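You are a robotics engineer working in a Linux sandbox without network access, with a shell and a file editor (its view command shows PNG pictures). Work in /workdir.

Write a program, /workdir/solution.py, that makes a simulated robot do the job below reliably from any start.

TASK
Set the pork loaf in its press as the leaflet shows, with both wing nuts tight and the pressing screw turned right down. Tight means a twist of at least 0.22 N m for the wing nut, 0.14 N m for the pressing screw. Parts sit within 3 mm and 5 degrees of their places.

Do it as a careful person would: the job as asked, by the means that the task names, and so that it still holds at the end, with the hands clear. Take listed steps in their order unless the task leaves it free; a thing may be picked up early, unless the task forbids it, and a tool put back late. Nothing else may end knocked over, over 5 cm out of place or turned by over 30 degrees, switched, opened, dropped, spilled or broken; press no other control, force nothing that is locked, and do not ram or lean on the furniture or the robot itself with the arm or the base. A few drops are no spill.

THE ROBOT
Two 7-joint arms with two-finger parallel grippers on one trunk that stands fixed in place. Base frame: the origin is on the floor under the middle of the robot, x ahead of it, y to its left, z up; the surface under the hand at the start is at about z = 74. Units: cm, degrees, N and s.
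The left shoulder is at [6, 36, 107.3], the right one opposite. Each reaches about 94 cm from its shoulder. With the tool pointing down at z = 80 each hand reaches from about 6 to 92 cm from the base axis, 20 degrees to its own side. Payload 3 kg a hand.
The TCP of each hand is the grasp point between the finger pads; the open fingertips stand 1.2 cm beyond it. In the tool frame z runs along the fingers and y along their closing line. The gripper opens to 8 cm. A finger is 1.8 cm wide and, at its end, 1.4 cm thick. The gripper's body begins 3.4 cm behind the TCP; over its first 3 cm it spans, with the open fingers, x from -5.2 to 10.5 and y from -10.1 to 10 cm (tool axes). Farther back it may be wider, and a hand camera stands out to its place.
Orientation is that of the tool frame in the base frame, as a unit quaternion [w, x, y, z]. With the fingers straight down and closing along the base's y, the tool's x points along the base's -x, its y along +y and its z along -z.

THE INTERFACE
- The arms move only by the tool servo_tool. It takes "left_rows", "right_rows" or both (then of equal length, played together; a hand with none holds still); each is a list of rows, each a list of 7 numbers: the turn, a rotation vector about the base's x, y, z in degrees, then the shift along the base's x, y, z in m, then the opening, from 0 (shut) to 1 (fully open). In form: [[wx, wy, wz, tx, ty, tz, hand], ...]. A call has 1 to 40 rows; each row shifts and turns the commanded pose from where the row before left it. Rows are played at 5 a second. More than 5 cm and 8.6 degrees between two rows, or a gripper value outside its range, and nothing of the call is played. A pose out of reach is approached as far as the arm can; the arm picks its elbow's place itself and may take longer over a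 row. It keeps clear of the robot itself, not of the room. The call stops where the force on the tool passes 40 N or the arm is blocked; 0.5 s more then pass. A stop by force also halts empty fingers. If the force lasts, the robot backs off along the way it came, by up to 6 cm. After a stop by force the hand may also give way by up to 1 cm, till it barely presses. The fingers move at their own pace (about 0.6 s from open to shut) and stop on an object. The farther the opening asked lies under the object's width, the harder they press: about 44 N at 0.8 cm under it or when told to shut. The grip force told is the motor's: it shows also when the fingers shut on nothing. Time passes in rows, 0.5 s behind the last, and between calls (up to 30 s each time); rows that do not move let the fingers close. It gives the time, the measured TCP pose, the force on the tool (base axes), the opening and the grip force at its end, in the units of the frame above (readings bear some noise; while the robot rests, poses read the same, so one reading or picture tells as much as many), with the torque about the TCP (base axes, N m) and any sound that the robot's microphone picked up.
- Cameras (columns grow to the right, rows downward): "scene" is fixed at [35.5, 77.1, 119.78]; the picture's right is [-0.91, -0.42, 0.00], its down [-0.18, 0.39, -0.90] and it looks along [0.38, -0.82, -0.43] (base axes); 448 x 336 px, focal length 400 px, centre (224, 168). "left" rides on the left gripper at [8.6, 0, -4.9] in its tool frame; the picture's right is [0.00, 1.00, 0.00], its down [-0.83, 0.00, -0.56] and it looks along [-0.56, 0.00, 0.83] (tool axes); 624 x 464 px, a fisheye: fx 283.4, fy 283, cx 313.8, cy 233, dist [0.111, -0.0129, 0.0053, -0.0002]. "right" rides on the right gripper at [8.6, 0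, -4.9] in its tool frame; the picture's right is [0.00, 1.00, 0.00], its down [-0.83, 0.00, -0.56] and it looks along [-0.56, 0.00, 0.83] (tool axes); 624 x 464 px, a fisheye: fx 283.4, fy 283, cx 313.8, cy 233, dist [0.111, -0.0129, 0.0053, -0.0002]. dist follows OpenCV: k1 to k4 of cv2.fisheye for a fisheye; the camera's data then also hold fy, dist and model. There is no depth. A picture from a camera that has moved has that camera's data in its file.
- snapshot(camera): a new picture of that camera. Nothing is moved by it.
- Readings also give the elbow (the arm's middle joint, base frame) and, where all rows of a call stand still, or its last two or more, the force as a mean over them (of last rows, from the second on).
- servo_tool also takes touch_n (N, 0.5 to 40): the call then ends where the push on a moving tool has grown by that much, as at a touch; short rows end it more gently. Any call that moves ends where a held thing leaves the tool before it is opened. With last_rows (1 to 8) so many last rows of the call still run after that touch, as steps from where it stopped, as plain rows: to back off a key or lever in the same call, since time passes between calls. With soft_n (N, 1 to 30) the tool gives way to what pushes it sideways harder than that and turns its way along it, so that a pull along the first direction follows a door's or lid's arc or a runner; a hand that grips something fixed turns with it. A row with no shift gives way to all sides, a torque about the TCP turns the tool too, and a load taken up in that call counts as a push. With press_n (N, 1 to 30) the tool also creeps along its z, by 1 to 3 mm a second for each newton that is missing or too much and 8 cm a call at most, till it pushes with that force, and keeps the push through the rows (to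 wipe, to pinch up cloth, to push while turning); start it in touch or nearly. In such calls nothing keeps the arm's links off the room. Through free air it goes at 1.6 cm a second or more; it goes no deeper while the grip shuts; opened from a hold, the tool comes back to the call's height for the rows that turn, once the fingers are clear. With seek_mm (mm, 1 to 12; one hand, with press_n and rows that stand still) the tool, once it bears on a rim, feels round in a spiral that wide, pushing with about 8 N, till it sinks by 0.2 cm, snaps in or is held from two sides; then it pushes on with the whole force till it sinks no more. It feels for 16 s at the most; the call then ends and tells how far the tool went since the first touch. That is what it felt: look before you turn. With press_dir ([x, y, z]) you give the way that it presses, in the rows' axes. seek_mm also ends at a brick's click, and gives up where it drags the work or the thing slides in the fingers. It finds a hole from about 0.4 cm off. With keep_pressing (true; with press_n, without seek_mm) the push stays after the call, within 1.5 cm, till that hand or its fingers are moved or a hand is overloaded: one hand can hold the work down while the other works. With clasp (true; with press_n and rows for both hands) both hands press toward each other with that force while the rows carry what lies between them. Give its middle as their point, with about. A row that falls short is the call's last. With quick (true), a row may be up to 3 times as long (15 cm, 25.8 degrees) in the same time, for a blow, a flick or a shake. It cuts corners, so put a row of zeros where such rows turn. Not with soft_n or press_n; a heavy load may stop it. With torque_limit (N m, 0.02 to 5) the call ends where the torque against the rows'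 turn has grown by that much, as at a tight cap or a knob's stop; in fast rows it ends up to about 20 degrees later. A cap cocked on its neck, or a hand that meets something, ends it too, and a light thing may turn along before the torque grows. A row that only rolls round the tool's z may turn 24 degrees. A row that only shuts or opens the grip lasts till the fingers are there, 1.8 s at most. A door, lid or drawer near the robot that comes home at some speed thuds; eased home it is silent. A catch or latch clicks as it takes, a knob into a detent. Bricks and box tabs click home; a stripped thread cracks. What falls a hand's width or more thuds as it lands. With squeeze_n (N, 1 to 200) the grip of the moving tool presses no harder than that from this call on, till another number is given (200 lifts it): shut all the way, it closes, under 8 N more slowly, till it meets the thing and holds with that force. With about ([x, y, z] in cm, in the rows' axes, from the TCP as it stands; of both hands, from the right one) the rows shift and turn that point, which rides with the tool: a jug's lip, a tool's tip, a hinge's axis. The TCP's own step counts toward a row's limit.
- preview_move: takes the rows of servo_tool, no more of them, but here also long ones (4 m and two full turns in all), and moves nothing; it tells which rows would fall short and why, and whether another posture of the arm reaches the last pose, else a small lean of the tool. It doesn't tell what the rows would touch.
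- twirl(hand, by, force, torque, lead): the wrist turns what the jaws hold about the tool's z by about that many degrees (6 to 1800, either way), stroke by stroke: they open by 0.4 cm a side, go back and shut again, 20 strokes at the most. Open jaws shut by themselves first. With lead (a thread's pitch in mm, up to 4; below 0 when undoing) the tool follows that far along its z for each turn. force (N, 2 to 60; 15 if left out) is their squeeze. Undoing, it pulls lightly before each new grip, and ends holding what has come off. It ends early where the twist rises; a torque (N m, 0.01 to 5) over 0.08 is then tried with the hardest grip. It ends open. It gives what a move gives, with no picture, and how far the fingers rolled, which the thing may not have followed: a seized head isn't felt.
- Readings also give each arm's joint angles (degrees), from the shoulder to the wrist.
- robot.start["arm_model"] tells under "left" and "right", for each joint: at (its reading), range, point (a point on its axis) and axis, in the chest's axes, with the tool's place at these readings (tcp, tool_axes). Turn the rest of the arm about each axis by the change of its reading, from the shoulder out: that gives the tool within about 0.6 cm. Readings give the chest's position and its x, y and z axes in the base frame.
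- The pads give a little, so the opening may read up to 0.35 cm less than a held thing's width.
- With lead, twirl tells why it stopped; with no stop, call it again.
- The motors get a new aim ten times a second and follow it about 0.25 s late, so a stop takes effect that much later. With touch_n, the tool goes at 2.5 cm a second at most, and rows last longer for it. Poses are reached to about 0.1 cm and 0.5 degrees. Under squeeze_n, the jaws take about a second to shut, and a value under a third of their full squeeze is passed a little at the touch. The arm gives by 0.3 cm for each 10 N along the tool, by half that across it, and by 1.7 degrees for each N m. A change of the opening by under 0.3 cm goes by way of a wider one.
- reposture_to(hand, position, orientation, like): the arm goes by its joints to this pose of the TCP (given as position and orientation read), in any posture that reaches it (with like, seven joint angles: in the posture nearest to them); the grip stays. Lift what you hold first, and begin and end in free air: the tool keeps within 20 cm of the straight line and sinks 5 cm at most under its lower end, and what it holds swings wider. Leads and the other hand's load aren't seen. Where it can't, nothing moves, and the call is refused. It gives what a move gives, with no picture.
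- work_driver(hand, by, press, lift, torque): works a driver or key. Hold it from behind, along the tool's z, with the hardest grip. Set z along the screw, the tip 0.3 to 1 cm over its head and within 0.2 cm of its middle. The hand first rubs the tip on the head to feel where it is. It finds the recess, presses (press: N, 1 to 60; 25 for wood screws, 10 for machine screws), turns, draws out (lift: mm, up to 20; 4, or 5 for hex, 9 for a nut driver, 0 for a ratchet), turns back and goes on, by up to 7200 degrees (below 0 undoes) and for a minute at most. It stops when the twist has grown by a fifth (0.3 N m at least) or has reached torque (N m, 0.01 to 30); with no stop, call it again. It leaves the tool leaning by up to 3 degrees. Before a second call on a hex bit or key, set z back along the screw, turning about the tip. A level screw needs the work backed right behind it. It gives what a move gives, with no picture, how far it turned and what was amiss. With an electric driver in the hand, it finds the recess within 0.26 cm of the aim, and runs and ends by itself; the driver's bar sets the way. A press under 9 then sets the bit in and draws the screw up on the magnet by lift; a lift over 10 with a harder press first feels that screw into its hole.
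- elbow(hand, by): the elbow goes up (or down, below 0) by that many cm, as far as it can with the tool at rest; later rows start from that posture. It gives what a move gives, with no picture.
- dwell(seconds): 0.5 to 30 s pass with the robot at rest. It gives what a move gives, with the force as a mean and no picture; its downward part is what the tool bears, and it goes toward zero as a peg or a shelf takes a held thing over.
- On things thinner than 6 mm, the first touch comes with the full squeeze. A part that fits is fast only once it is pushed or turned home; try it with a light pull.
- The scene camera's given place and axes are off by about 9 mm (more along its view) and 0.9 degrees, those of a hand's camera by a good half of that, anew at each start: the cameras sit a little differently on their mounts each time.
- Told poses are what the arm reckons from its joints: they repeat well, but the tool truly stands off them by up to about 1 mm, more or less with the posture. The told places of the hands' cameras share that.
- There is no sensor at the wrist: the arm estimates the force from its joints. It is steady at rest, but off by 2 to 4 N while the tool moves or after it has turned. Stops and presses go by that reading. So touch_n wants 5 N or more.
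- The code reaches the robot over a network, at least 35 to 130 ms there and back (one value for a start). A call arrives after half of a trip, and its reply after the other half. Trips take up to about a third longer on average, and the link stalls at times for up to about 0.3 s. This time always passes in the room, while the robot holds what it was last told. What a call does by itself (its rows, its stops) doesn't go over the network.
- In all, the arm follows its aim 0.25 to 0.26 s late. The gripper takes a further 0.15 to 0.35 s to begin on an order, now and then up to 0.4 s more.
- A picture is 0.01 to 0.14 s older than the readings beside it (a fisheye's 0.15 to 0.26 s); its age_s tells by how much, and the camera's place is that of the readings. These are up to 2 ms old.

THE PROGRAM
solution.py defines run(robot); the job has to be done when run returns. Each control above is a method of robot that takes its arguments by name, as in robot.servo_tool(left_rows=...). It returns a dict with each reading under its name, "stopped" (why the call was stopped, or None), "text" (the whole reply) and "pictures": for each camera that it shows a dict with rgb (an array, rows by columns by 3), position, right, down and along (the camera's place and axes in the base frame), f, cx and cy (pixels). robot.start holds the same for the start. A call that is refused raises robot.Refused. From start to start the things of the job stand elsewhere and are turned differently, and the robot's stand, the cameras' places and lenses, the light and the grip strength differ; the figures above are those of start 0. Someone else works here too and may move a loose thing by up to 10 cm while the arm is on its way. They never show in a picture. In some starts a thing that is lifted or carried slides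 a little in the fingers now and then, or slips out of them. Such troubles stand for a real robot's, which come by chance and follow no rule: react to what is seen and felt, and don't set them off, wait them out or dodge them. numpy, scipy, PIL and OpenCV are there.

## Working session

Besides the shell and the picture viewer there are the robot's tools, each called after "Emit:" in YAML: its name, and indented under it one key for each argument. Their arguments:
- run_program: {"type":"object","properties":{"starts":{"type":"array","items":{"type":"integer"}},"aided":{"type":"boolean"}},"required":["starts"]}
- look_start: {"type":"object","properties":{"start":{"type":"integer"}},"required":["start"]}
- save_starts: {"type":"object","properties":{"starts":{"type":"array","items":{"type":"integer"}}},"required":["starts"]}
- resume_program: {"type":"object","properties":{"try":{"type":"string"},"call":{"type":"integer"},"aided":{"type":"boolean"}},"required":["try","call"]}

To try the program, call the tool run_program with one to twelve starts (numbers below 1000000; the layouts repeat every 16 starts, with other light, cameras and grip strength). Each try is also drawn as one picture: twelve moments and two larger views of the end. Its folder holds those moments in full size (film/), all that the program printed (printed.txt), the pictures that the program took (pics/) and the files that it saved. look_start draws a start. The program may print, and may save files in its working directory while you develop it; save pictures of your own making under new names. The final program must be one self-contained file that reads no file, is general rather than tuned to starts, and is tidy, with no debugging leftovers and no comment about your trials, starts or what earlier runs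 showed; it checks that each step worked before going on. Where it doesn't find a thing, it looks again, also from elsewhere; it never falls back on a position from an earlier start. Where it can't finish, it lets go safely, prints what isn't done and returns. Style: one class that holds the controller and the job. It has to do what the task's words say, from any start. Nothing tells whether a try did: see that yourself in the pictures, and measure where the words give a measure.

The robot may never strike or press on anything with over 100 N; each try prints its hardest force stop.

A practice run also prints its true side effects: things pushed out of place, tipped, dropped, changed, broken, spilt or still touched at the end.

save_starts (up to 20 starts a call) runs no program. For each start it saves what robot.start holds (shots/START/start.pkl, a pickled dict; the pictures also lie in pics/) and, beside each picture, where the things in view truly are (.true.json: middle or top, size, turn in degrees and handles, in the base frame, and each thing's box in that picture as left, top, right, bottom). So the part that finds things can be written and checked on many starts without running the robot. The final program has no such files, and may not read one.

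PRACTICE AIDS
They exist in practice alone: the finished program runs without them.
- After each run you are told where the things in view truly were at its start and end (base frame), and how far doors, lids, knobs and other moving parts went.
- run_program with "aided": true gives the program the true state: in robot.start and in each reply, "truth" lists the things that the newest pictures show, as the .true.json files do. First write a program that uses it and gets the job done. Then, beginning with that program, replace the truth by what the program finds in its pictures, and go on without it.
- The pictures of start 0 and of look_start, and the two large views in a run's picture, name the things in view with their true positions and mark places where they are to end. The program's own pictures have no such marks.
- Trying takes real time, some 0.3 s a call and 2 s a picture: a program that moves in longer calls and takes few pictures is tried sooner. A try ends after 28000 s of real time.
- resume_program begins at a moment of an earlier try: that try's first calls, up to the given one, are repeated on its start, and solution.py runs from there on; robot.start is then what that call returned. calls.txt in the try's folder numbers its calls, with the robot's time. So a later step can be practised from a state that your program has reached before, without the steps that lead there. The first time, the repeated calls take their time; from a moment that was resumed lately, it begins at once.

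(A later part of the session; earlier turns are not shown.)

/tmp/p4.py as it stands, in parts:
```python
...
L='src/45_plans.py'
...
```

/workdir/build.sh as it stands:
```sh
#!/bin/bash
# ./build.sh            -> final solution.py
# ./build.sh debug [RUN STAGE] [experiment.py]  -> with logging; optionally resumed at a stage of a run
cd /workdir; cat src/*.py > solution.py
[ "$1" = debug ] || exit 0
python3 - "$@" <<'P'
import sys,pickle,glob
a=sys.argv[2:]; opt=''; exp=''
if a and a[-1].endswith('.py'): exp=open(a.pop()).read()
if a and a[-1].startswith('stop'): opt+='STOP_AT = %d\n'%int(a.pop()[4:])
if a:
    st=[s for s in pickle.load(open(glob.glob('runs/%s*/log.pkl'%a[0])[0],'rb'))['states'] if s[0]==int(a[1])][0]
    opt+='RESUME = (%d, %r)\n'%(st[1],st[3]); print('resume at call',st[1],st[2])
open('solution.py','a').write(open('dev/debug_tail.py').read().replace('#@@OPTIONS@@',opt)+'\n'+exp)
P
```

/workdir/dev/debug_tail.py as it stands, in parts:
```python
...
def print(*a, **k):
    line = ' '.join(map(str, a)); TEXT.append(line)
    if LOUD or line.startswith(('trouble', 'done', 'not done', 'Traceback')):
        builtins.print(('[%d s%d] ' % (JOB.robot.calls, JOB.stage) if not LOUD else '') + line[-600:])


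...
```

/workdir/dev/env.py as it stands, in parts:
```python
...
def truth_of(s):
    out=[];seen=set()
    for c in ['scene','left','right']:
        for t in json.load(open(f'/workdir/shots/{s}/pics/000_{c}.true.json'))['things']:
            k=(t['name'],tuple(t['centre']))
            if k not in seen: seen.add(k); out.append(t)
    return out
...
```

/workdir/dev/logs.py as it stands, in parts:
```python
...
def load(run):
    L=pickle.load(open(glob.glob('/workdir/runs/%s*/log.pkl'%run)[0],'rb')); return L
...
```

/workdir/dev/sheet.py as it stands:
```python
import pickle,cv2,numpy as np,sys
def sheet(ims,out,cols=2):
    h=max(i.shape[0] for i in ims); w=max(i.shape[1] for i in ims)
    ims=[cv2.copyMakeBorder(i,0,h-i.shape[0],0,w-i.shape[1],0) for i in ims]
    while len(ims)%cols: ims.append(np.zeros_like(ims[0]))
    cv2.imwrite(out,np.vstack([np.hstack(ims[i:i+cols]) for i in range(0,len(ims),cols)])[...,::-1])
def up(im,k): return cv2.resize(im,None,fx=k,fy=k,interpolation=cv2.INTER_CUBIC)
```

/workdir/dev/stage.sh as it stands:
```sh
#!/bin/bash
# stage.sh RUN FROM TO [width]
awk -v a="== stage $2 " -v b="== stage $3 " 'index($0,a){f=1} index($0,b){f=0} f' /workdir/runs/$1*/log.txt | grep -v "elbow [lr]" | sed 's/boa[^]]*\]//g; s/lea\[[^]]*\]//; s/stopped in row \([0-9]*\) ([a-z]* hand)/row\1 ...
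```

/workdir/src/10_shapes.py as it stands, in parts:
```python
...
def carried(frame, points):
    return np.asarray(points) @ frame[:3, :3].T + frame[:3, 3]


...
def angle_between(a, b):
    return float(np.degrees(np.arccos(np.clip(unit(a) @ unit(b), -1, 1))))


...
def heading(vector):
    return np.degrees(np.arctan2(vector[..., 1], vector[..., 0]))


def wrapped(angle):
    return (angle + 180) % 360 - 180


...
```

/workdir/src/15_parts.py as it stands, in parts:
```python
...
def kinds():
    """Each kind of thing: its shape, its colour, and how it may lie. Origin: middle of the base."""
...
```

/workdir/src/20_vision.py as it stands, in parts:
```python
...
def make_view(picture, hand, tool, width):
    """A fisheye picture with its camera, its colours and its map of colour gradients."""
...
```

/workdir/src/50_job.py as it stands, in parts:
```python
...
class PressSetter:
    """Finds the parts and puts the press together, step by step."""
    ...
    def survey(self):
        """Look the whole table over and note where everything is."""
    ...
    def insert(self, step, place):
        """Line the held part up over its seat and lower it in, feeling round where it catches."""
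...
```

Emit:
run_program:
  starts: [96,97,98,99,100,101,102,103,104,105,106,107]
  aided: true

```text
start 96: the program ran to its end; ended at 30 s after 23 calls; force stops 0; side effects: none; picture: runs/027_start96/film.png
truly, at the start (base frame, cm): press foot middle [63.9, -1.8, 82.0], turned 24.0 degrees; steel mould middle [75.9, 24.0, 79.3], turned 18.0 degrees; wrapped pork loaf middle [80.3, 35.5, 78.7], turned -158.0 degrees; press plunger middle [56.0, 35.2, 75.9], turned 47.0 degrees; cross bar middle [72.0, -24.6, 75.4], turned 90.0 degrees; spacer tube middle [64.5, 17.9, 80.8], turned -90.0 degrees; spacer tube middle [76.4, 18.0, 80.8], turned -90.0 degrees; wing nut middle [55.6, -27.4, 75.1], turned 36.0 degrees; wing nut middle [71.8, -37.3, 75.9], turned -168.0 degrees; pressing screw middle [63.4, -13.5, 75.4], turned 152.0 degrees; bamboo board middle [71.0, -31.0, 75.7], turned -90.0 degrees; bamboo board middle [70.4, 28.5, 75.9], turned -90.0 degrees
truly, at the end (base frame, cm): press foot middle [63.9, -1.8, 82.0], turned 24.0 degrees; steel mould middle [75.9, 24.0, 79.3], turned 18.0 degrees; wrapped pork loaf middle [80.3, 35.5, 78.7], turned -158.0 degrees; press plunger middle [56.0, 35.2, 75.9], turned 47.0 degrees; cross bar middle [72.0, -24.6, 75.4], turned 90.0 degrees; spacer tube middle [64.5, 17.9, 80.8], turned -90.0 degrees; spacer tube middle [76.4, 18.0, 80.8], turned -90.0 degrees; wing nut middle [55.6, -27.4, 75.1], turned 36.0 degrees; wing nut middle [71.8, -37.3, 75.9], turned -168.0 degrees; pressing screw middle [63.4, -13.5, 75.4], turned 152.0 degrees; bamboo board middle [71.0, -31.0, 75.7], turned -90.0 degrees; leaflet middle [102.2, 0.3, 87.3], turned -85.0 degrees

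start 97: the program ran to its end; ended at 29 s after 23 calls; force stops 0; side effects: none; picture: runs/027_start97/film.png
truly, at the start (base frame, cm): press foot middle [75.3, -6.9, 82.0], turned 40.0 degrees; steel mould middle [76.2, 18.2, 79.3], turned -112.0 degrees; wrapped pork loaf middle [86.4, 29.4, 78.7], turned 55.0 degrees; press plunger middle [75.7, 32.9, 76.3], turned 6.0 degrees; cross bar middle [84.1, -32.8, 76.2], turned 41.0 degrees; spacer tube middle [70.0, 11.5, 80.8], turned -90.0 degrees; spacer tube middle [82.0, 11.5, 80.8], turned -90.0 degrees; wing nut middle [67.3, -40.5, 75.9], turned 151.0 degrees; wing nut middle [62.6, -47.4, 75.1], turned 165.0 degrees; pressing screw middle [70.2, -32.4, 77.8], turned 177.0 degrees; bamboo board middle [77.7, -37.9, 75.7], turned -89.0 degrees; bamboo board middle [76.0, 22.0, 75.9], turned -90.0 degrees
truly, at the end (base frame, cm): press foot middle [75.3, -6.9, 82.0], turned 40.0 degrees; steel mould middle [76.2, 18.2, 79.3], turned -112.0 degrees; wrapped pork loaf middle [86.4, 29.4, 78.7], turned 55.0 degrees; press plunger middle [75.7, 32.9, 76.3], turned 6.0 degrees; cross bar middle [84.1, -32.8, 76.2], turned 41.0 degrees; spacer tube middle [70.0, 11.5, 80.8], turned -90.0 degrees; spacer tube middle [82.0, 11.5, 80.8], turned -90.0 degrees; wing nut middle [67.3, -40.5, 75.9], turned 151.0 degrees; wing nut middle [62.6, -47.4, 75.1], turned 165.0 degrees; pressing screw middle [70.2, -32.4, 77.8], turned 177.0 degrees; bamboo board middle [76.0, 22.0, 75.9], turned -90.0 degrees

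start 98: the program ran to its end; ended at 30 s after 24 calls; force stops 0; side effects: none; picture: runs/027_start98/film.png
truly, at the start (base frame, cm): press foot middle [68.7, -2.9, 82.0], turned 168.0 degrees; steel mould middle [55.2, 32.2, 78.5], turned -164.0 degrees; wrapped pork loaf middle [83.3, 34.8, 78.7], turned -171.0 degrees; press plunger middle [68.1, 36.7, 76.3], turned 133.0 degrees; cross bar middle [73.1, -46.6, 75.7], turned 105.0 degrees; spacer tube middle [66.1, 17.1, 80.8], turned -93.0 degrees; spacer tube middle [78.1, 16.5, 80.8], turned -93.0 degrees; wing nut middle [62.4, -34.4, 75.9], turned 81.0 degrees; wing nut middle [65.7, -38.7, 75.9], turned -112.0 degrees; pressing screw middle [64.6, -16.0, 77.8], turned 58.0 degrees; bamboo board middle [72.1, -32.4, 75.7], turned -97.0 degrees; bamboo board middle [72.7, 27.3, 75.9], turned -93.0 degrees
truly, at the end (base frame, cm): press foot middle [68.7, -2.9, 82.0], turned 168.0 degrees; steel mould middle [55.2, 32.2, 78.5], turned -164.0 degrees; wrapped pork loaf middle [83.3, 34.8, 78.7], turned -171.0 degrees; press plunger middle [68.1, 36.7, 76.3], turned 133.0 degrees; cross bar middle [73.1, -46.6, 75.7], turned 105.0 degrees; spacer tube middle [66.1, 17.1, 80.8], turned -93.0 degrees; spacer tube middle [78.1, 16.5, 80.8], turned -93.0 degrees; wing nut middle [62.4, -34.4, 75.9], turned 81.0 degrees; wing nut middle [65.7, -38.7, 75.9], turned -112.0 degrees; pressing screw middle [64.6, -16.0, 77.8], turned 58.0 degrees; leaflet middle [99.5, 1.7, 87.3], turned -93.0 degrees; bamboo board middle [72.1, -32.4, 75.7], turned -97.0 degrees

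start 99: the program ran to its end; ended at 30 s after 24 calls; force stops 0; side effects: none; picture: runs/027_start99/film.png
truly, at the start (base frame, cm): press foot middle [63.6, -1.2, 82.0], turned -87.0 degrees; steel mould middle [79.9, 26.3, 79.3], turned -35.0 degrees; wrapped pork loaf middle [82.8, 40.5, 78.7], turned -155.0 degrees; press plunger middle [62.4, 33.6, 76.3], turned -147.0 degrees; cross bar middle [55.4, -33.8, 75.1], turned 126.0 degrees; spacer tube middle [66.2, 17.9, 80.8], turned -86.0 degrees; spacer tube middle [78.2, 18.7, 80.8], turned -86.0 degrees; wing nut middle [69.6, -34.1, 75.9], turned -154.0 degrees; wing nut middle [68.0, -47.7, 75.9], turned -102.0 degrees; pressing screw middle [54.7, -19.8, 77.0], turned 168.0 degrees; bamboo board middle [70.4, -33.9, 75.7], turned -80.0 degrees; bamboo board middle [71.5, 28.8, 75.9], turned -86.0 degrees
truly, at the end (base frame, cm): press foot middle [63.6, -1.2, 82.0], turned -87.0 degrees; steel mould middle [79.9, 26.3, 79.3], turned -35.0 degrees; wrapped pork loaf middle [82.8, 40.5, 78.7], turned -155.0 degrees; press plunger middle [62.4, 33.6, 76.3], turned -147.0 degrees; cross bar middle [55.4, -33.8, 75.1], turned 126.0 degrees; spacer tube middle [66.2, 17.9, 80.8], turned -86.0 degrees; spacer tube middle [78.2, 18.7, 80.8], turned -86.0 degrees; wing nut middle [69.6, -34.1, 75.9], turned -154.0 degrees; wing nut middle [68.0, -47.7, 75.9], turned -102.0 degrees; pressing screw middle [54.7, -19.8, 77.0], turned 168.0 degrees; leaflet middle [97.9, -4.7, 87.3], turned -92.0 degrees; bamboo board middle [70.4, -33.9, 75.7], turned -80.0 degrees

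start 100: the program ran to its end; ended at 36 s after 28 calls; force stops 0; side effects: none; picture: runs/027_start100/film.png
truly, at the start (base frame, cm): press foot middle [69.3, 17.2, 82.0], turned -176.0 degrees; steel mould middle [80.2, 47.4, 79.3], turned 38.0 degrees; wrapped pork loaf middle [71.2, 51.5, 78.7], turned -174.0 degrees; press plunger middle [58.5, 36.0, 76.3], turned -179.0 degrees; cross bar middle [58.0, -29.2, 75.2], turned 102.0 degrees; spacer tube middle [64.4, 34.6, 80.8], turned -84.0 degrees; spacer tube middle [76.3, 35.7, 80.8], turned -84.0 degrees; wing nut middle [59.3, 7.7, 75.1], turned -141.0 degrees; wing nut middle [67.4, -25.0, 75.9], turned 17.0 degrees; pressing screw middle [72.8, 2.7, 78.2], turned 168.0 degrees; bamboo board middle [72.8, -13.5, 75.7], turned -94.0 degrees
truly, at the end (base frame, cm): press foot middle [69.3, 17.2, 82.0], turned -176.0 degrees; steel mould middle [80.2, 47.4, 79.3], turned 38.0 degrees; wrapped pork loaf middle [71.2, 51.5, 78.7], turned -174.0 degrees; press plunger middle [58.5, 36.0, 76.3], turned -179.0 degrees; cross bar middle [58.0, -29.2, 75.2], turned 102.0 degrees; spacer tube middle [64.4, 34.6, 80.8], turned -84.0 degrees; spacer tube middle [76.3, 35.7, 80.8], turned -84.0 degrees; wing nut middle [59.3, 7.7, 75.1], turned -141.0 degrees; wing nut middle [67.4, -25.0, 75.9], turned 17.0 degrees; pressing screw middle [72.8, 2.7, 78.2], turned 168.0 degrees; bamboo board middle [72.8, -13.5, 75.7], turned -94.0 degrees

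start 101: the program ran to its end; ended at 30 s after 24 calls; force stops 0; side effects: none; picture: runs/027_start101/film.png
truly, at the start (base frame, cm): press foot middle [74.1, -2.0, 82.0], turned 40.0 degrees; steel mould middle [57.6, 1.2, 78.5], turned -147.0 degrees; wrapped pork loaf middle [72.8, 39.7, 78.7], turned 90.0 degrees; press plunger middle [84.7, 32.0, 76.1], turned 171.0 degrees; cross bar middle [85.7, -34.1, 75.5], turned -40.0 degrees; spacer tube middle [63.5, 17.3, 80.8], turned -96.0 degrees; spacer tube middle [75.4, 16.1, 80.8], turned -96.0 degrees; wing nut middle [68.8, -34.1, 75.9], turned -120.0 degrees; wing nut middle [73.2, -45.6, 76.0], turned -98.0 degrees; pressing screw middle [58.6, -25.8, 77.0], turned 151.0 degrees; bamboo board middle [70.5, 27.2, 75.9], turned -96.0 degrees; bamboo board middle [71.4, -31.0, 75.7], turned -93.0 degrees
truly, at the end (base frame, cm): press foot middle [74.1, -2.0, 82.0], turned 40.0 degrees; steel mould middle [57.6, 1.2, 78.5], turned -147.0 degrees; wrapped pork loaf middle [72.8, 39.7, 78.7], turned 90.0 degrees; press plunger middle [84.7, 32.0, 76.1], turned 171.0 degrees; cross bar middle [85.7, -34.1, 75.5], turned -40.0 degrees; spacer tube middle [63.5, 17.3, 80.8], turned -96.0 degrees; spacer tube middle [75.4, 16.1, 80.8], turned -96.0 degrees; wing nut middle [68.8, -34.1, 75.9], turned -120.0 degrees; wing nut middle [73.2, -45.6, 76.0], turned -98.0 degrees; pressing screw middle [58.6, -25.8, 77.0], turned 151.0 degrees; bamboo board middle [71.4, -31.0, 75.7], turned -93.0 degrees; leaflet middle [101.3, 0.0, 87.3], turned -89.0 degrees; bamboo board middle [70.5, 27.2, 75.9], turned -96.0 degrees

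start 102: the program ran to its end; ended at 34 s after 27 calls; force stops 0; side effects: none; picture: runs/027_start102/film.png
truly, at the start (base frame, cm): press foot middle [79.8, 8.9, 82.0], turned 95.0 degrees; steel mould middle [56.4, 25.6, 79.0], turned 165.0 degrees; wrapped pork loaf middle [75.9, 39.6, 78.7], turned 81.0 degrees; press plunger middle [82.8, 28.5, 76.3], turned -90.0 degrees; cross bar middle [60.8, -39.8, 74.6], turned -19.0 degrees; spacer tube middle [65.0, 26.5, 80.8], turned -90.0 degrees; spacer tube middle [77.0, 26.5, 80.8], turned -90.0 degrees; wing nut middle [62.5, -15.2, 75.9], turned 142.0 degrees; wing nut middle [54.9, -29.1, 75.1], turned -63.0 degrees; pressing screw middle [63.9, -0.1, 77.0], turned -23.0 degrees; bamboo board middle [71.0, -21.0, 75.7], turned -90.0 degrees
truly, at the end (base frame, cm): press foot middle [79.8, 8.9, 82.0], turned 95.0 degrees; steel mould middle [56.4, 25.6, 79.0], turned 165.0 degrees; wrapped pork loaf middle [75.9, 39.6, 78.7], turned 81.0 degrees; press plunger middle [82.8, 28.5, 76.3], turned -90.0 degrees; cross bar middle [60.8, -39.8, 74.6], turned -19.0 degrees; spacer tube middle [65.0, 26.5, 80.8], turned -90.0 degrees; spacer tube middle [77.0, 26.5, 80.8], turned -90.0 degrees; wing nut middle [62.5, -15.2, 75.9], turned 142.0 degrees; wing nut middle [54.9, -29.1, 75.1], turned -63.0 degrees; pressing screw middle [63.9, -0.1, 77.0], turned -23.0 degrees; bamboo board middle [71.0, -21.0, 75.7], turned -90.0 degrees; leaflet middle [98.8, 10.4, 87.3], turned -93.0 degrees

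start 103: the program ran to its end; ended at 32 s after 25 calls; force stops 0; side effects: none; picture: runs/027_start103/film.png
truly, at the start (base frame, cm): press foot middle [66.9, -7.5, 82.0], turned 140.0 degrees; steel mould middle [88.2, 27.6, 79.0], turned 82.0 degrees; wrapped pork loaf middle [74.0, 20.4, 78.7], turned 86.0 degrees; press plunger middle [86.6, -6.3, 75.5], turned -153.0 degrees; cross bar middle [84.3, -45.7, 76.1], turned -83.0 degrees; spacer tube middle [66.7, 13.0, 80.8], turned -94.0 degrees; spacer tube middle [78.7, 12.2, 80.8], turned -94.0 degrees; wing nut middle [75.9, -41.5, 75.9], turned -109.0 degrees; wing nut middle [66.2, -49.1, 75.9], turned 163.0 degrees; pressing screw middle [67.6, -24.8, 77.8], turned -151.0 degrees; bamboo board middle [76.9, -37.4, 75.7], turned -86.0 degrees; bamboo board middle [73.4, 23.1, 75.9], turned -94.0 degrees
truly, at the end (base frame, cm): press foot middle [66.9, -7.5, 82.0], turned 140.0 degrees; steel mould middle [88.2, 27.6, 79.0], turned 82.0 degrees; wrapped pork loaf middle [74.0, 20.4, 78.7], turned 86.0 degrees; press plunger middle [86.6, -6.3, 75.5], turned -153.0 degrees; cross bar middle [84.3, -45.7, 76.1], turned -83.0 degrees; spacer tube middle [66.7, 13.0, 80.8], turned -94.0 degrees; spacer tube middle [78.7, 12.2, 80.8], turned -94.0 degrees; wing nut middle [75.9, -41.5, 75.9], turned -109.0 degrees; wing nut middle [66.2, -49.1, 75.9], turned 163.0 degrees; pressing screw middle [67.6, -24.8, 77.8], turned -151.0 degrees; bamboo board middle [73.4, 23.1, 75.9], turned -94.0 degrees

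start 104: the program ran to its end; ended at 28 s after 23 calls; force stops 0; side effects: none; picture: runs/027_start104/film.png
truly, at the start (base frame, cm): press foot middle [75.1, 9.1, 82.0], turned -87.0 degrees; steel mould middle [63.7, 17.3, 78.5], turned -180.0 degrees; wrapped pork loaf middle [82.3, 50.8, 78.7], turned 74.0 degrees; press plunger middle [59.8, 4.0, 75.5], turned -37.0 degrees; cross bar middle [53.7, -16.9, 75.3], turned 81.0 degrees; spacer tube middle [63.0, 28.7, 80.8], turned -95.0 degrees; spacer tube middle [74.9, 27.6, 80.8], turned -95.0 degrees; wing nut middle [64.1, -24.6, 75.9], turned -83.0 degrees; wing nut middle [60.0, -28.6, 75.9], turned -157.0 degrees; pressing screw middle [65.7, -18.9, 77.8], turned -167.0 degrees; bamboo board middle [70.1, -23.9, 75.7], turned -83.0 degrees; bamboo board middle [69.9, 38.6, 75.9], turned -95.0 degrees
truly, at the end (base frame, cm): press foot middle [75.1, 9.1, 82.0], turned -87.0 degrees; steel mould middle [63.7, 17.3, 78.5], turned -180.0 degrees; wrapped pork loaf middle [82.3, 50.8, 78.7], turned 74.0 degrees; press plunger middle [59.8, 4.0, 75.5], turned -37.0 degrees; cross bar middle [53.7, -16.9, 75.3], turned 81.0 degrees; spacer tube middle [63.0, 28.7, 80.8], turned -95.0 degrees; spacer tube middle [74.9, 27.6, 80.8], turned -95.0 degrees; wing nut middle [64.1, -24.6, 75.9], turned -83.0 degrees; wing nut middle [60.0, -28.6, 75.9], turned -157.0 degrees; pressing screw middle [65.7, -18.9, 77.8], turned -167.0 degrees; bamboo board middle [70.1, -23.9, 75.7], turned -83.0 degrees; leaflet middle [98.1, 10.4, 87.3], turned -85.0 degrees

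start 105: the program ran to its end; ended at 28 s after 23 calls; force stops 0; side effects: none; picture: runs/027_start105/film.png
truly, at the start (base frame, cm): press foot middle [74.5, -3.1, 82.0], turned -94.0 degrees; steel mould middle [61.5, -4.0, 78.5], turned 106.0 degrees; wrapped pork loaf middle [72.0, 36.1, 78.7], turned 41.0 degrees; press plunger middle [56.8, 17.4, 75.5], turned 160.0 degrees; cross bar middle [70.7, -47.0, 76.0], turned -99.0 degrees; spacer tube middle [66.4, 15.5, 80.8], turned -88.0 degrees; spacer tube middle [78.4, 15.9, 80.8], turned -88.0 degrees; wing nut middle [66.7, -27.4, 75.9], turned -55.0 degrees; wing nut middle [60.7, -43.6, 75.9], turned -168.0 degrees; pressing screw middle [57.3, -21.1, 77.8], turned 104.0 degrees; bamboo board middle [69.3, -34.4, 75.7], turned -83.0 degrees; bamboo board middle [72.0, 26.2, 75.9], turned -88.0 degrees
truly, at the end (base frame, cm): press foot middle [74.5, -3.1, 82.0], turned -94.0 degrees; steel mould middle [61.5, -4.0, 78.5], turned 106.0 degrees; wrapped pork loaf middle [72.0, 36.1, 78.7], turned 41.0 degrees; press plunger middle [56.8, 17.4, 75.5], turned 160.0 degrees; cross bar middle [70.7, -47.0, 76.0], turned -99.0 degrees; spacer tube middle [66.4, 15.5, 80.8], turned -88.0 degrees; spacer tube middle [78.4, 15.9, 80.8], turned -88.0 degrees; wing nut middle [66.7, -27.4, 75.9], turned -55.0 degrees; wing nut middle [60.7, -43.6, 75.9], turned -168.0 degrees; pressing screw middle [57.3, -21.1, 77.8], turned 104.0 degrees; leaflet middle [102.2, -3.4, 87.3], turned -90.0 degrees; bamboo board middle [69.3, -34.4, 75.7], turned -83.0 degrees; bamboo board middle [72.0, 26.2, 75.9], turned -88.0 degrees

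start 106: the program ran to its end; ended at 30 s after 23 calls; force stops 0; side effects: none; picture: runs/027_start106/film.png
truly, at the start (base frame, cm): press foot middle [73.9, 1.1, 82.0], turned -23.0 degrees; steel mould middle [55.2, 26.4, 78.5], turned -44.0 degrees; wrapped pork loaf middle [67.0, 33.3, 78.7], turned 61.0 degrees; press plunger middle [56.0, 7.9, 75.5], turned 48.0 degrees; cross bar middle [75.9, -44.0, 75.8], turned -102.0 degrees; spacer tube middle [67.1, 20.6, 80.8], turned -87.0 degrees; spacer tube middle [79.0, 21.3, 80.8], turned -87.0 degrees; wing nut middle [66.4, -38.1, 75.9], turned -21.0 degrees; wing nut middle [60.6, -43.3, 75.9], turned 116.0 degrees; pressing screw middle [59.5, -31.6, 77.8], turned -157.0 degrees; bamboo board middle [69.9, -29.9, 75.7], turned -84.0 degrees; bamboo board middle [72.5, 31.4, 75.9], turned -87.0 degrees
truly, at the end (base frame, cm): press foot middle [73.9, 1.1, 82.0], turned -23.0 degrees; steel mould middle [55.2, 26.4, 78.5], turned -44.0 degrees; wrapped pork loaf middle [67.0, 33.3, 78.7], turned 61.0 degrees; press plunger middle [56.0, 7.9, 75.5], turned 48.0 degrees; cross bar middle [75.9, -44.0, 75.8], turned -102.0 degrees; spacer tube middle [67.1, 20.6, 80.8], turned -87.0 degrees; spacer tube middle [79.0, 21.3, 80.8], turned -87.0 degrees; wing nut middle [66.4, -38.1, 75.9], turned -21.0 degrees; wing nut middle [60.6, -43.3, 75.9], turned 116.0 degrees; pressing screw middle [59.5, -31.6, 77.8], turned -157.0 degrees; bamboo board middle [69.9, -29.9, 75.7], turned -84.0 degrees; leaflet middle [102.8, 3.5, 87.3], turned -95.0 degrees

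start 107: the program ran to its end; ended at 29 s after 23 calls; force stops 0; side effects: none; picture: runs/027_start107/film.png
truly, at the start (base frame, cm): press foot middle [71.4, -6.9, 82.0], turned -177.0 degrees; steel mould middle [78.6, 33.4, 79.3], turned -37.0 degrees; wrapped pork loaf middle [68.3, 29.0, 78.7], turned -53.0 degrees; press plunger middle [83.8, 17.3, 76.1], turned 167.0 degrees; cross bar middle [70.7, -34.7, 75.9], turned 68.0 degrees; spacer tube middle [64.4, 16.1, 80.8], turned -96.0 degrees; spacer tube middle [76.3, 14.9, 80.8], turned -96.0 degrees; wing nut middle [56.1, -23.7, 75.1], turned 148.0 degrees; wing nut middle [61.2, -37.7, 75.9], turned -169.0 degrees; pressing screw middle [55.1, -16.7, 77.0], turned -30.0 degrees; bamboo board middle [71.0, -31.0, 75.7], turned -90.0 degrees; bamboo board middle [71.4, 26.0, 75.9], turned -96.0 degrees
truly, at the end (base frame, cm): press foot middle [71.4, -6.9, 82.0], turned -177.0 degrees; steel mould middle [78.6, 33.4, 79.3], turned -37.0 degrees; wrapped pork loaf middle [68.3, 29.0, 78.7], turned -53.0 degrees; press plunger middle [83.8, 17.3, 76.1], turned 167.0 degrees; cross bar middle [70.7, -34.7, 75.9], turned 68.0 degrees; spacer tube middle [64.4, 16.1, 80.8], turned -96.0 degrees; spacer tube middle [76.3, 14.9, 80.8], turned -96.0 degrees; wing nut middle [56.1, -23.7, 75.1], turned 148.0 degrees; wing nut middle [61.2, -37.7, 75.9], turned -169.0 degrees; pressing screw middle [55.1, -16.7, 77.0], turned -30.0 degrees; bamboo board middle [71.0, -31.0, 75.7], turned -90.0 degrees; leaflet middle [102.6, -1.9, 87.3], turned -94.0 degrees; bamboo board middle [71.4, 26.0, 75.9], turned -96.0 degrees
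```

```bash
cd /workdir && cat > dev/t_survey2.py <<'EOF'
"""python t_survey2.py RUN... : the controller's first survey on the logged sweep of runs"""
import sys; sys.path.insert(0,'/workdir/dev')
from env import *
exec(compile(open('/workdir/src/50_job.py').read(),'job','exec'))
NAME={'press foot':'foot','steel mould':'mould','wrapped pork loaf':'loaf','press plunger':'plunger','cross bar':'bar','spacer tube':'tube','wing nut':'nut','pressing screw':'screw','bamboo board':'board'}
def raw(d):
    rgb=cv2.imdecode(d['jpg'],1)
    pic=dict(rgb=rgb,right=d['told_axes'][0],down=d['told_axes'][1],along=d['told_axes'][2],position=d['told_eye'],f=d['focal'][0],fy=d['focal'][1],cx=d['centre'][0],cy=d['centre'][1],dist=d['bend'][::-1][1:])
    return make_view(pic,d['hand'],d['tool'],d['width'])
_search=search; COL={}
def search(kind,*a):
    r=_search(kind,*a); COL.setdefault(kind.name,[]).append((r.score,r.colour) if r else (-1,-1)); return r
if __name__=='__main__':
  for run in sys.argv[1:]:
    run=run.split('/')[-1]; s=int(run.split('start')[1]); L=pickle.load(open('/workdir/runs/%s/log.pkl'%run,'rb'))
    V=[raw(d) for d in L['views'][:14]]; t0=time.time(); job=PressSetter(Record(start={})); job.sweep=lambda:V; job.surveys=1; COL.clear()
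    try: job.survey()
    except Trouble as e: pass
    T=truth_of(s%16); out=[]
    for r in job.things:
        sc,co=COL[r.name].pop(0)
        if r.frame is None: out.append('%s NONE %.2f c%.2f'%(r.name,sc,co)); continue
        c=carried(r.frame,kinds()[r.name].body.middle); ts=[t for t in T if NAME.get(t['name'],'leaflet')==r.name]
        tilt=angle_between(r.frame[:3,2],[0,0,1]); txt=''
        if ts:
            t=min(ts,key=lambda t:np.linalg.norm(c-t['centre'])); e=np.linalg.norm((c-t['centre'])[:2 if r.name=='board' else 3]); dt=min(abs(tilt-t['tilt']),abs(180-tilt-t['tilt']))
            dy=wrapped(2*(heading(r.frame[:3,0])-t['yaw']))/2 if r.name in('board','foot','bar','nut','screw') else 0
            txt+=' !e%.1f t%.0f y%.0f'%(e,dt,dy) if e>.35 or dt>4 or abs(dy)>5 else ''
        if txt or sc<.55 or co<.3: out.append('%s %.2f c%.2f'%(r.name[:3],sc,co)+txt)
    print(s,'%.0fs table %.2f'%(time.time()-t0,job.table),' | '.join(out),flush=True)
    pickle.dump((job.mounts,job.tints),open('/workdir/runs/%s/cal.pkl'%run,'wb'))
EOF
cd dev; R=($(ls -d ../runs/027_* ../runs/026_start18 ../runs/025_start22)); export OMP_NUM_THREADS=1; python3 t_survey2.py ${R[@]:0:7} > /tmp/a.txt 2>&1 & python3 t_survey2.py ${R[@]:7} > /tmp/b.txt 2>&1; wait; cat /tmp/a.txt /tmp/b.txt
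```

```text
22 39s table 73.91 leaflet NONE 0.30 c0.69
18 36s table 74.00 lea 0.56 c0.64 !e1.1 t0 y0
100 37s table 73.92 
101 36s table 73.95 
102 38s table 74.02 
103 36s table 73.99 boa 0.69 c0.89 !e60.7 t0 y8
104 39s table 73.95 
105 36s table 74.00 
106 37s table 73.93 
107 36s table 73.79 
96 35s table 74.01 scr 0.51 c0.65
97 35s table 73.97 
98 36s table 73.98 lea 0.56 c0.71 !e0.7 t0 y0
99 37s table 73.95 
```

```bash
cd /workdir && ./build.sh debug
```

```text
(no output)
```

Emit:
run_program:
  starts: [33,34,36,37,40,44,45,32]

```text
start 33: the program ran to its end; ended at 1116 s after 542 calls; force stops 0; side effects: none; picture: runs/028_start33/film.png
truly, at the start (base frame, cm): press foot middle [75.3, -6.9, 82.0], turned 40.0 degrees; steel mould middle [76.2, 18.2, 79.3], turned -112.0 degrees; wrapped pork loaf middle [86.4, 29.4, 78.7], turned 55.0 degrees; press plunger middle [75.7, 32.9, 76.3], turned 6.0 degrees; cross bar middle [84.1, -32.9, 76.2], turned 41.0 degrees; spacer tube middle [70.0, 11.5, 80.8], turned -90.0 degrees; spacer tube middle [82.0, 11.5, 80.8], turned -90.0 degrees; wing nut middle [67.3, -40.5, 75.9], turned 151.0 degrees; wing nut middle [62.6, -47.4, 75.1], turned 165.0 degrees; pressing screw middle [70.2, -32.5, 77.8], turned 177.0 degrees; bamboo board middle [76.0, 22.0, 75.9], turned -90.0 degrees
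truly, at the end (base frame, cm): press foot middle [68.7, -6.2, 82.0], turned 52.0 degrees; steel mould middle [68.8, -6.2, 79.7], turned -111.0 degrees; press plunger middle [68.7, -6.1, 84.5], turned -32.0 degrees; cross bar middle [68.7, -6.1, 87.8], turned 51.0 degrees; spacer tube middle [64.4, -11.6, 81.2], turned -142.0 degrees; spacer tube middle [73.1, -0.7, 81.2], turned -69.0 degrees; wing nut middle [64.4, -11.7, 89.5], turned 117.0 degrees; wing nut middle [73.1, -0.7, 89.5], turned 117.0 degrees; pressing screw middle [68.7, -6.1, 89.0], turned -108.0 degrees
[542 s14] done: the loaf is in the press, and the nuts and the screw are tight

start 34: the program ran to its end; ended at 1209 s after 594 calls; force stops 0; side effects: none; picture: runs/028_start34/film.png
truly, at the start (base frame, cm): press foot middle [68.7, -2.9, 82.0], turned 168.0 degrees; steel mould middle [55.2, 32.2, 78.5], turned -164.0 degrees; wrapped pork loaf middle [83.3, 34.8, 78.7], turned -171.0 degrees; press plunger middle [68.1, 36.7, 76.3], turned 133.0 degrees; cross bar middle [73.1, -46.6, 75.7], turned 105.0 degrees; spacer tube middle [66.1, 17.1, 80.8], turned -93.0 degrees; spacer tube middle [78.1, 16.5, 80.8], turned -93.0 degrees; wing nut middle [62.4, -34.4, 75.9], turned 81.0 degrees; wing nut middle [65.7, -38.7, 75.9], turned -112.0 degrees; pressing screw middle [64.6, -16.0, 77.8], turned 58.0 degrees; bamboo board middle [72.7, 27.3, 75.9], turned -93.0 degrees; bamboo board middle [72.1, -32.4, 75.7], turned -97.0 degrees
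truly, at the end (base frame, cm): press foot middle [68.7, -2.9, 82.0], turned 168.0 degrees; steel mould middle [68.6, -2.9, 79.7], turned 98.0 degrees; press plunger middle [68.5, -3.0, 84.5], turned 20.0 degrees; cross bar middle [68.7, -3.0, 87.8], turned -12.0 degrees; spacer tube middle [75.6, -4.4, 81.2], turned -82.0 degrees; spacer tube middle [61.8, -1.4, 81.2], turned -115.0 degrees; wing nut middle [75.5, -4.4, 89.5], turned 112.0 degrees; wing nut middle [61.8, -1.4, 89.5], turned -58.0 degrees; pressing screw middle [68.7, -3.0, 89.0], turned 74.0 degrees; bamboo board middle [72.2, -32.3, 75.7], turned -97.0 degrees; bamboo board middle [72.7, 27.3, 75.9], turned -93.0 degrees
[112 s7] trouble: the bar has left the fingers: stopped in row 12 (right hand): the held thing left the tool; the commanded pose is now the measured one
[594 s14] done: the loaf is in the press, and the nuts and the screw are tight

start 36: the program ran to its end; ended at 1213 s after 616 calls; force stops 0; side effects: none; picture: runs/028_start36/film.png
truly, at the start (base frame, cm): press foot middle [69.3, 17.2, 82.0], turned -176.0 degrees; steel mould middle [80.2, 47.4, 79.3], turned 38.0 degrees; wrapped pork loaf middle [71.2, 51.5, 78.7], turned -174.0 degrees; press plunger middle [58.5, 36.0, 76.3], turned -179.0 degrees; cross bar middle [58.0, -29.2, 75.2], turned 102.0 degrees; spacer tube middle [64.4, 34.6, 80.8], turned -84.0 degrees; spacer tube middle [76.3, 35.7, 80.8], turned -84.0 degrees; wing nut middle [59.3, 7.7, 75.1], turned -141.0 degrees; wing nut middle [67.4, -25.0, 75.9], turned 17.0 degrees; pressing screw middle [72.8, 2.7, 78.2], turned 168.0 degrees; bamboo board middle [69.3, 45.6, 75.9], turned -84.0 degrees; bamboo board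 middle [72.8, -13.5, 75.7], turned -94.0 degrees
truly, at the end (base frame, cm): press foot middle [62.7, 15.2, 82.0], turned 156.0 degrees; steel mould middle [62.7, 15.1, 79.7], turned 23.0 degrees; press plunger middle [62.7, 15.0, 84.5], turned -82.0 degrees; cross bar middle [62.7, 15.1, 87.8], turned 156.0 degrees; spacer tube middle [69.1, 12.3, 81.2], turned -95.0 degrees; spacer tube middle [56.3, 18.0, 81.2], turned -101.0 degrees; wing nut middle [69.1, 12.3, 89.5], turned 98.0 degrees; wing nut middle [56.3, 18.0, 89.5], turned -43.0 degrees; pressing screw middle [62.7, 15.1, 89.0], turned 116.0 degrees
[37 s1] trouble: things near the foot are not where they were
[616 s14] done: the loaf is in the press, and the nuts and the screw are tight

start 37: the program ran to its end; ended at 1013 s after 515 calls; force stops 0; side effects: none; picture: runs/028_start37/film.png
truly, at the start (base frame, cm): press foot middle [74.1, -2.0, 82.0], turned 40.0 degrees; steel mould middle [57.6, 1.1, 78.5], turned -147.0 degrees; wrapped pork loaf middle [72.8, 39.7, 78.7], turned 90.0 degrees; press plunger middle [84.7, 31.9, 76.1], turned 171.0 degrees; cross bar middle [85.7, -34.1, 75.5], turned -40.0 degrees; spacer tube middle [63.5, 17.3, 80.8], turned -96.0 degrees; spacer tube middle [75.4, 16.1, 80.8], turned -96.0 degrees; wing nut middle [68.8, -34.1, 75.9], turned -121.0 degrees; wing nut middle [73.2, -45.6, 76.0], turned -98.0 degrees; pressing screw middle [58.6, -25.9, 77.0], turned 151.0 degrees; bamboo board middle [70.5, 27.2, 75.9], turned -96.0 degrees; bamboo board middle [71.4, -31.0, 75.7], turned -93.0 degrees; leaflet middle [101.3, 0.0, 87.3], turned -89.0 degrees
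truly, at the end (base frame, cm): press foot middle [68.2, -3.1, 82.0], turned 50.0 degrees; steel mould middle [68.3, -3.1, 79.7], turned -159.0 degrees; press plunger middle [68.2, -3.2, 84.5], turned 71.0 degrees; cross bar middle [68.3, -3.1, 87.8], turned -130.0 degrees; spacer tube middle [63.8, -8.5, 81.2], turned -103.0 degrees; spacer tube middle [72.8, 2.2, 81.2], turned -110.0 degrees; wing nut middle [72.8, 2.2, 89.5], turned 107.0 degrees; wing nut middle [63.7, -8.4, 89.5], turned -64.0 degrees; pressing screw middle [68.3, -3.1, 89.0], turned -110.0 degrees; bamboo board middle [70.5, 27.2, 75.9], turned -96.0 degrees; bamboo board middle [71.4, -31.0, 75.7], turned -93.0 degrees
[38 s2] trouble: things near the mould are not where they were
[515 s14] done: the loaf is in the press, and the nuts and the screw are tight

start 40: the program ran to its end; ended at 1171 s after 578 calls; force stops 0; side effects: none; picture: runs/028_start40/film.png
truly, at the start (base frame, cm): press foot middle [75.1, 9.1, 82.0], turned -87.0 degrees; steel mould middle [63.7, 17.3, 78.5], turned -180.0 degrees; wrapped pork loaf middle [82.3, 50.8, 78.7], turned 74.0 degrees; press plunger middle [59.8, 4.1, 75.5], turned -37.0 degrees; cross bar middle [53.7, -16.8, 75.3], turned 81.0 degrees; spacer tube middle [63.0, 28.7, 80.8], turned -95.0 degrees; spacer tube middle [74.9, 27.6, 80.8], turned -95.0 degrees; wing nut middle [64.1, -24.6, 75.9], turned -83.0 degrees; wing nut middle [60.0, -28.5, 75.9], turned -157.0 degrees; pressing screw middle [65.7, -18.8, 77.8], turned -166.0 degrees; bamboo board middle [70.1, -23.8, 75.7], turned -83.0 degrees; bamboo board middle [69.9, 38.6, 75.9], turned -95.0 degrees
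truly, at the end (base frame, cm): press foot middle [70.0, 5.0, 82.0], turned -92.0 degrees; steel mould middle [70.0, 5.0, 79.7], turned 179.0 degrees; press plunger middle [70.1, 5.0, 84.5], turned -138.0 degrees; cross bar middle [70.0, 5.0, 87.8], turned 88.0 degrees; spacer tube middle [69.7, -2.0, 81.2], turned -114.0 degrees; spacer tube middle [70.2, 12.0, 81.2], turned -107.0 degrees; wing nut middle [70.2, 12.0, 89.5], turned -178.0 degrees; wing nut middle [69.8, -2.0, 89.5], turned 118.0 degrees; pressing screw middle [70.0, 5.0, 89.0], turned -102.0 degrees; bamboo board middle [70.1, -23.8, 75.7], turned -83.0 degrees; bamboo board middle [69.9, 38.6, 75.9], turned -95.0 degrees
[36 s1] trouble: things near the foot are not where they were
[77 s1] trouble: things near the foot are not where they were
[578 s14] done: the loaf is in the press, and the nuts and the screw are tight

start 44: the program ran to its end; ended at 1093 s after 552 calls; force stops 0; side effects: none; picture: runs/028_start44/film.png
truly, at the start (base frame, cm): press foot middle [71.0, -2.5, 82.0], turned -35.0 degrees; steel mould middle [57.3, 26.2, 79.0], turned 105.0 degrees; wrapped pork loaf middle [83.3, 33.3, 78.7], turned -111.0 degrees; press plunger middle [70.5, 40.1, 76.3], turned -51.0 degrees; cross bar middle [70.9, -36.9, 75.4], turned 60.0 degrees; spacer tube middle [65.0, 20.1, 80.8], turned -96.0 degrees; spacer tube middle [76.9, 18.8, 80.8], turned -96.0 degrees; wing nut middle [59.3, -35.3, 75.9], turned 5.0 degrees; wing nut middle [62.7, -51.1, 75.1], turned -144.0 degrees; pressing screw middle [61.1, -23.9, 77.8], turned 144.0 degrees; bamboo board middle [71.0, -31.0, 75.7], turned -90.0 degrees; bamboo board middle [72.1, 29.9, 75.9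], turned -96.0 degrees
truly, at the end (base frame, cm): press foot middle [66.7, 1.6, 82.0], turned -19.0 degrees; steel mould middle [66.6, 1.6, 79.7], turned 63.0 degrees; press plunger middle [66.7, 1.6, 84.5], turned -70.0 degrees; cross bar middle [66.7, 1.7, 87.8], turned 161.0 degrees; spacer tube middle [73.3, -0.6, 81.2], turned -93.0 degrees; spacer tube middle [60.0, 3.9, 81.2], turned -113.0 degrees; wing nut middle [73.3, -0.6, 89.5], turned -63.0 degrees; wing nut middle [60.1, 3.9, 89.5], turned -40.0 degrees; pressing screw middle [66.7, 1.7, 89.0], turned -12.0 degrees; bamboo board middle [71.0, -31.0, 75.7], turned -90.0 degrees; bamboo board middle [72.1, 29.9, 75.9], turned -96.0 degrees
[34 s1] trouble: the foot did not slide: stopped in row 15 (right hand): the held thing left the tool; the commanded pose is now the measured one
[552 s14] done: the loaf is in the press, and the nuts and the screw are tight

start 45: the program ran to its end; ended at 1323 s after 673 calls; force stops 0; side effects: none; picture: runs/028_start45/film.png
truly, at the start (base frame, cm): press foot middle [76.4, 7.3, 82.0], turned 9.0 degrees; steel mould middle [83.2, 39.5, 79.0], turned -109.0 degrees; wrapped pork loaf middle [69.2, 48.4, 78.7], turned 86.0 degrees; press plunger middle [59.4, 4.8, 75.5], turned 79.0 degrees; cross bar middle [71.9, -39.5, 75.7], turned -89.0 degrees; spacer tube middle [64.3, 23.8, 80.8], turned -84.0 degrees; spacer tube middle [76.2, 25.1, 80.8], turned -84.0 degrees; wing nut middle [55.3, -30.4, 75.1], turned 134.0 degrees; wing nut middle [61.9, -46.1, 75.1], turned -42.0 degrees; pressing screw middle [67.9, -17.9, 77.8], turned 6.0 degrees; bamboo board middle [71.0, -26.0, 75.7], turned -90.0 degrees
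truly, at the end (base frame, cm): press foot middle [69.0, 4.2, 82.0], turned -41.0 degrees; steel mould middle [69.0, 4.2, 79.7], turned -177.0 degrees; press plunger middle [69.0, 4.3, 84.5], turned 26.0 degrees; cross bar middle [69.0, 4.2, 87.8], turned -41.0 degrees; spacer tube middle [63.8, 8.8, 81.2], turned -94.0 degrees; spacer tube middle [74.3, -0.4, 81.2], turned -24.0 degrees; wing nut middle [63.8, 8.8, 89.5], turned 127.0 degrees; wing nut middle [74.3, -0.4, 89.5], turned -101.0 degrees; pressing screw middle [69.0, 4.2, 89.0], turned 79.0 degrees; bamboo board middle [69.2, 34.9, 75.9], turned -84.0 degrees; bamboo board middle [71.0, -26.0, 75.7], turned -90.0 degrees
[42 s1] trouble: things near the foot are not where they were
[168 s7] trouble: the bar is not seen well in the fingers
[358 s10] trouble: the nut is not seen well in the fingers
[673 s14] done: the loaf is in the press, and the nuts and the screw are tight

start 32: the program ran to its end; ended at 857 s after 465 calls; force stops 0; side effects: none; picture: runs/028_start32/film.png
truly, at the start (base frame, cm): press foot middle [63.9, -1.8, 82.0], turned 24.0 degrees; steel mould middle [75.9, 24.0, 79.3], turned 18.0 degrees; wrapped pork loaf middle [80.3, 35.5, 78.7], turned -158.0 degrees; press plunger middle [56.0, 35.2, 75.9], turned 47.0 degrees; cross bar middle [72.0, -24.6, 75.4], turned 90.0 degrees; spacer tube middle [64.5, 17.9, 80.8], turned -90.0 degrees; spacer tube middle [76.4, 18.0, 80.8], turned -90.0 degrees; wing nut middle [55.6, -27.4, 75.1], turned 36.0 degrees; wing nut middle [71.8, -37.3, 75.9], turned -168.0 degrees; pressing screw middle [63.4, -13.5, 75.4], turned 152.0 degrees; bamboo board middle [71.0, -31.0, 75.7], turned -90.0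 degrees; bamboo board middle [70.4, 28.5, 75.9], turned -90.0 degrees
truly, at the end (base frame, cm): press foot middle [62.7, 0.6, 82.0], turned 26.0 degrees; steel mould middle [62.7, 0.7, 79.7], turned 126.0 degrees; press plunger middle [62.7, 0.7, 84.5], turned -70.0 degrees; cross bar middle [62.8, 0.6, 87.8], turned 26.0 degrees; spacer tube middle [69.0, 3.7, 81.2], turned -98.0 degrees; spacer tube middle [56.5, -2.5, 81.2], turned -107.0 degrees; wing nut middle [60.6, -19.1, 75.6], turned 8.0 degrees; wing nut middle [56.5, -2.5, 89.5], turned 120.0 degrees; pressing screw middle [64.0, -13.0, 75.3], turned 163.0 degrees
[292 s10] trouble: the arm was stopped: stopped in row 11 (right hand): the held thing left the tool; the commanded pose is now the measured one
[320 s10] trouble: no nut is seen that a hand can take
[347 s10] trouble: no nut is seen that a hand can take
[375 s10] trouble: no nut is seen that a hand can take
[404 s10] trouble: no nut is seen that a hand can take
[433 s10] trouble: no nut is seen that a hand can take
[460 s10] trouble: no nut is seen that a hand can take
[465 s10] not done: put the nut in place; tighten the nut; put the screw in place; tighten the screw; move the hands clear
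```

```bash
cd /workdir; dev/stage.sh 028_start32 10 11 260 | head -24; ls runs/028_start32/film; python3 - <<'EOF'
import pickle
L=pickle.load(open('/workdir/runs/028_start32/log.pkl','rb')); print([s[0] for s in L['surveys']], len(L['views']))
EOF
```

```text
[285 t550] == stage 10 install nut
[285 t550]  pick nut right cost 1.0 lean 0 grip [0.   0.   1.85] 4.15 skew 0 final True
      fit#69 v46 nut 0.66 d[-0.03 -0.03 -0.03] r[0.1 0.1 0.2]
      fit#70 v46 screw 0.66 d[ 0.2   0.04 -0.02] r[0.8 2.1 1.5]
[289 t556]    play {'touch_n': 7.0} r p[ 55.56 -27.3   76.13] F[ 0.   0.6 -0.9] Tz-0.06 w5.65  
[290 t558]    shut r p[ 55.56 -27.29  76.12] F[ 0.   0.5 -0.8] Tz-0.06 w4.07 G30
[291 t561]    play {'touch_n': 15.0} r p[ 55.54 -27.33  80.2 ] F[ 1.1  0.  -1.8] Tz-0.06 w4.07  
[291 t561]  picked r p[ 55.54 -27.33  80.2 ] F[ 1.1  0.  -1.8] Tz-0.06 w4.07
[292 t564]    play {} r p[ 62.67 -10.56  88.87] F[-0.4  0.5 -1.3] Tz0.04 w0.00 row11: the held thing left the tool
[292 t564]    MISS right goal [69.01  3.78 95.13] is [ 62.67 -10.56  88.87] turn [ 0.08  0.28 23.11] J [-8.2, 23.2, 16.0, 135.5, -15.8, 23.1, -105.2] -> [9.2, 26.9, 15.7, 111.0, -9.6, 43.7, -69.0] elbow [26.82, -30.4, 131.87] model twist -44
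[292 t564]    TEXT t: 564.0 | right joints allow a turn about the tool's z of: [230.0, -170.0] | row11: the held thing left the tool
trouble: the arm was stopped: row11: the held thing left the tool
[320 t602] survey v47 29s table 74.00    foo[62.8  0.6 82. ] nut[ 60.5 -19.1  75.7]T121 scr[ 63.9 -13.   75.3]T102 peg[76.5 17.9 76.3] peg[64.5 17.8 76.3] rac[ 71.6 -30.4  76.1]
trouble: no nut is seen that a hand can take
[347 t669] survey v61 3s table 74.00    foo[62.8  0.6 82. ] nut[ 60.5 -19.1  75.6]T122 scr[ 63.9 -13.   75.3]T102 peg[76.5 17.9 76.3] peg[64.5 17.8 76.3] rac[ 71.7 -30.4  76.1]
trouble: no nut is seen that a hand can take
[375 t711] survey v75 3s table 74.00    foo[62.8  0.7 82. ] nut[ 60.5 -19.1  75.6]T122 scr[ 63.9 -13.   75.2]T102 peg[76.5 17.9 76.3] peg[64.5 17.8 76.3] rac[ 71.6 -30.4  76.1]
trouble: no nut is seen that a hand can take
[404 t755] survey v89 3s table 74.00    foo[62.8  0.6 82. ] nut[ 60.5 -19.1  75.7]T122 scr[ 63.9 -13.   75.3]T102 peg[76.5 17.9 76.3] peg[64.5 17.8 76.3] rac[ 71.7 -30.4  76.1]
trouble: no nut is seen that a hand can take
[433 t798] survey v103 3s table 74.00    foo[62.8  0.6 82. ] nut[ 60.5 -19.1  75.7]T122 scr[ 63.9 -13.   75.3]T102 peg[76.5 17.9 76.3] peg[64.5 17.8 76.3] rac[ 71.7 -30.4  76.1]
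trouble: no nut is seen that a hand can take
[460 t841] survey v117 3s table 74.00    foo[62.8  0.6 82. ] nut[ 60.5 -19.1  75.7]T122 scr[ 63.9 -13.   75.2]T102 peg[76.5 17.9 76.3] peg[64.5 17.8 76.3] rac[ 71.7 -30.4  76.1]
trouble: no nut is seen that a hand can take
00_0s.png
01_28s.png
02_89s.png
03_118s.png
04_154s.png
05_195s.png
06_271s.png
07_339s.png
08_420s.png
09_525s.png
10_704s.png
11_857s.png
[0, 47, 61, 75, 89, 103, 117] 131
```

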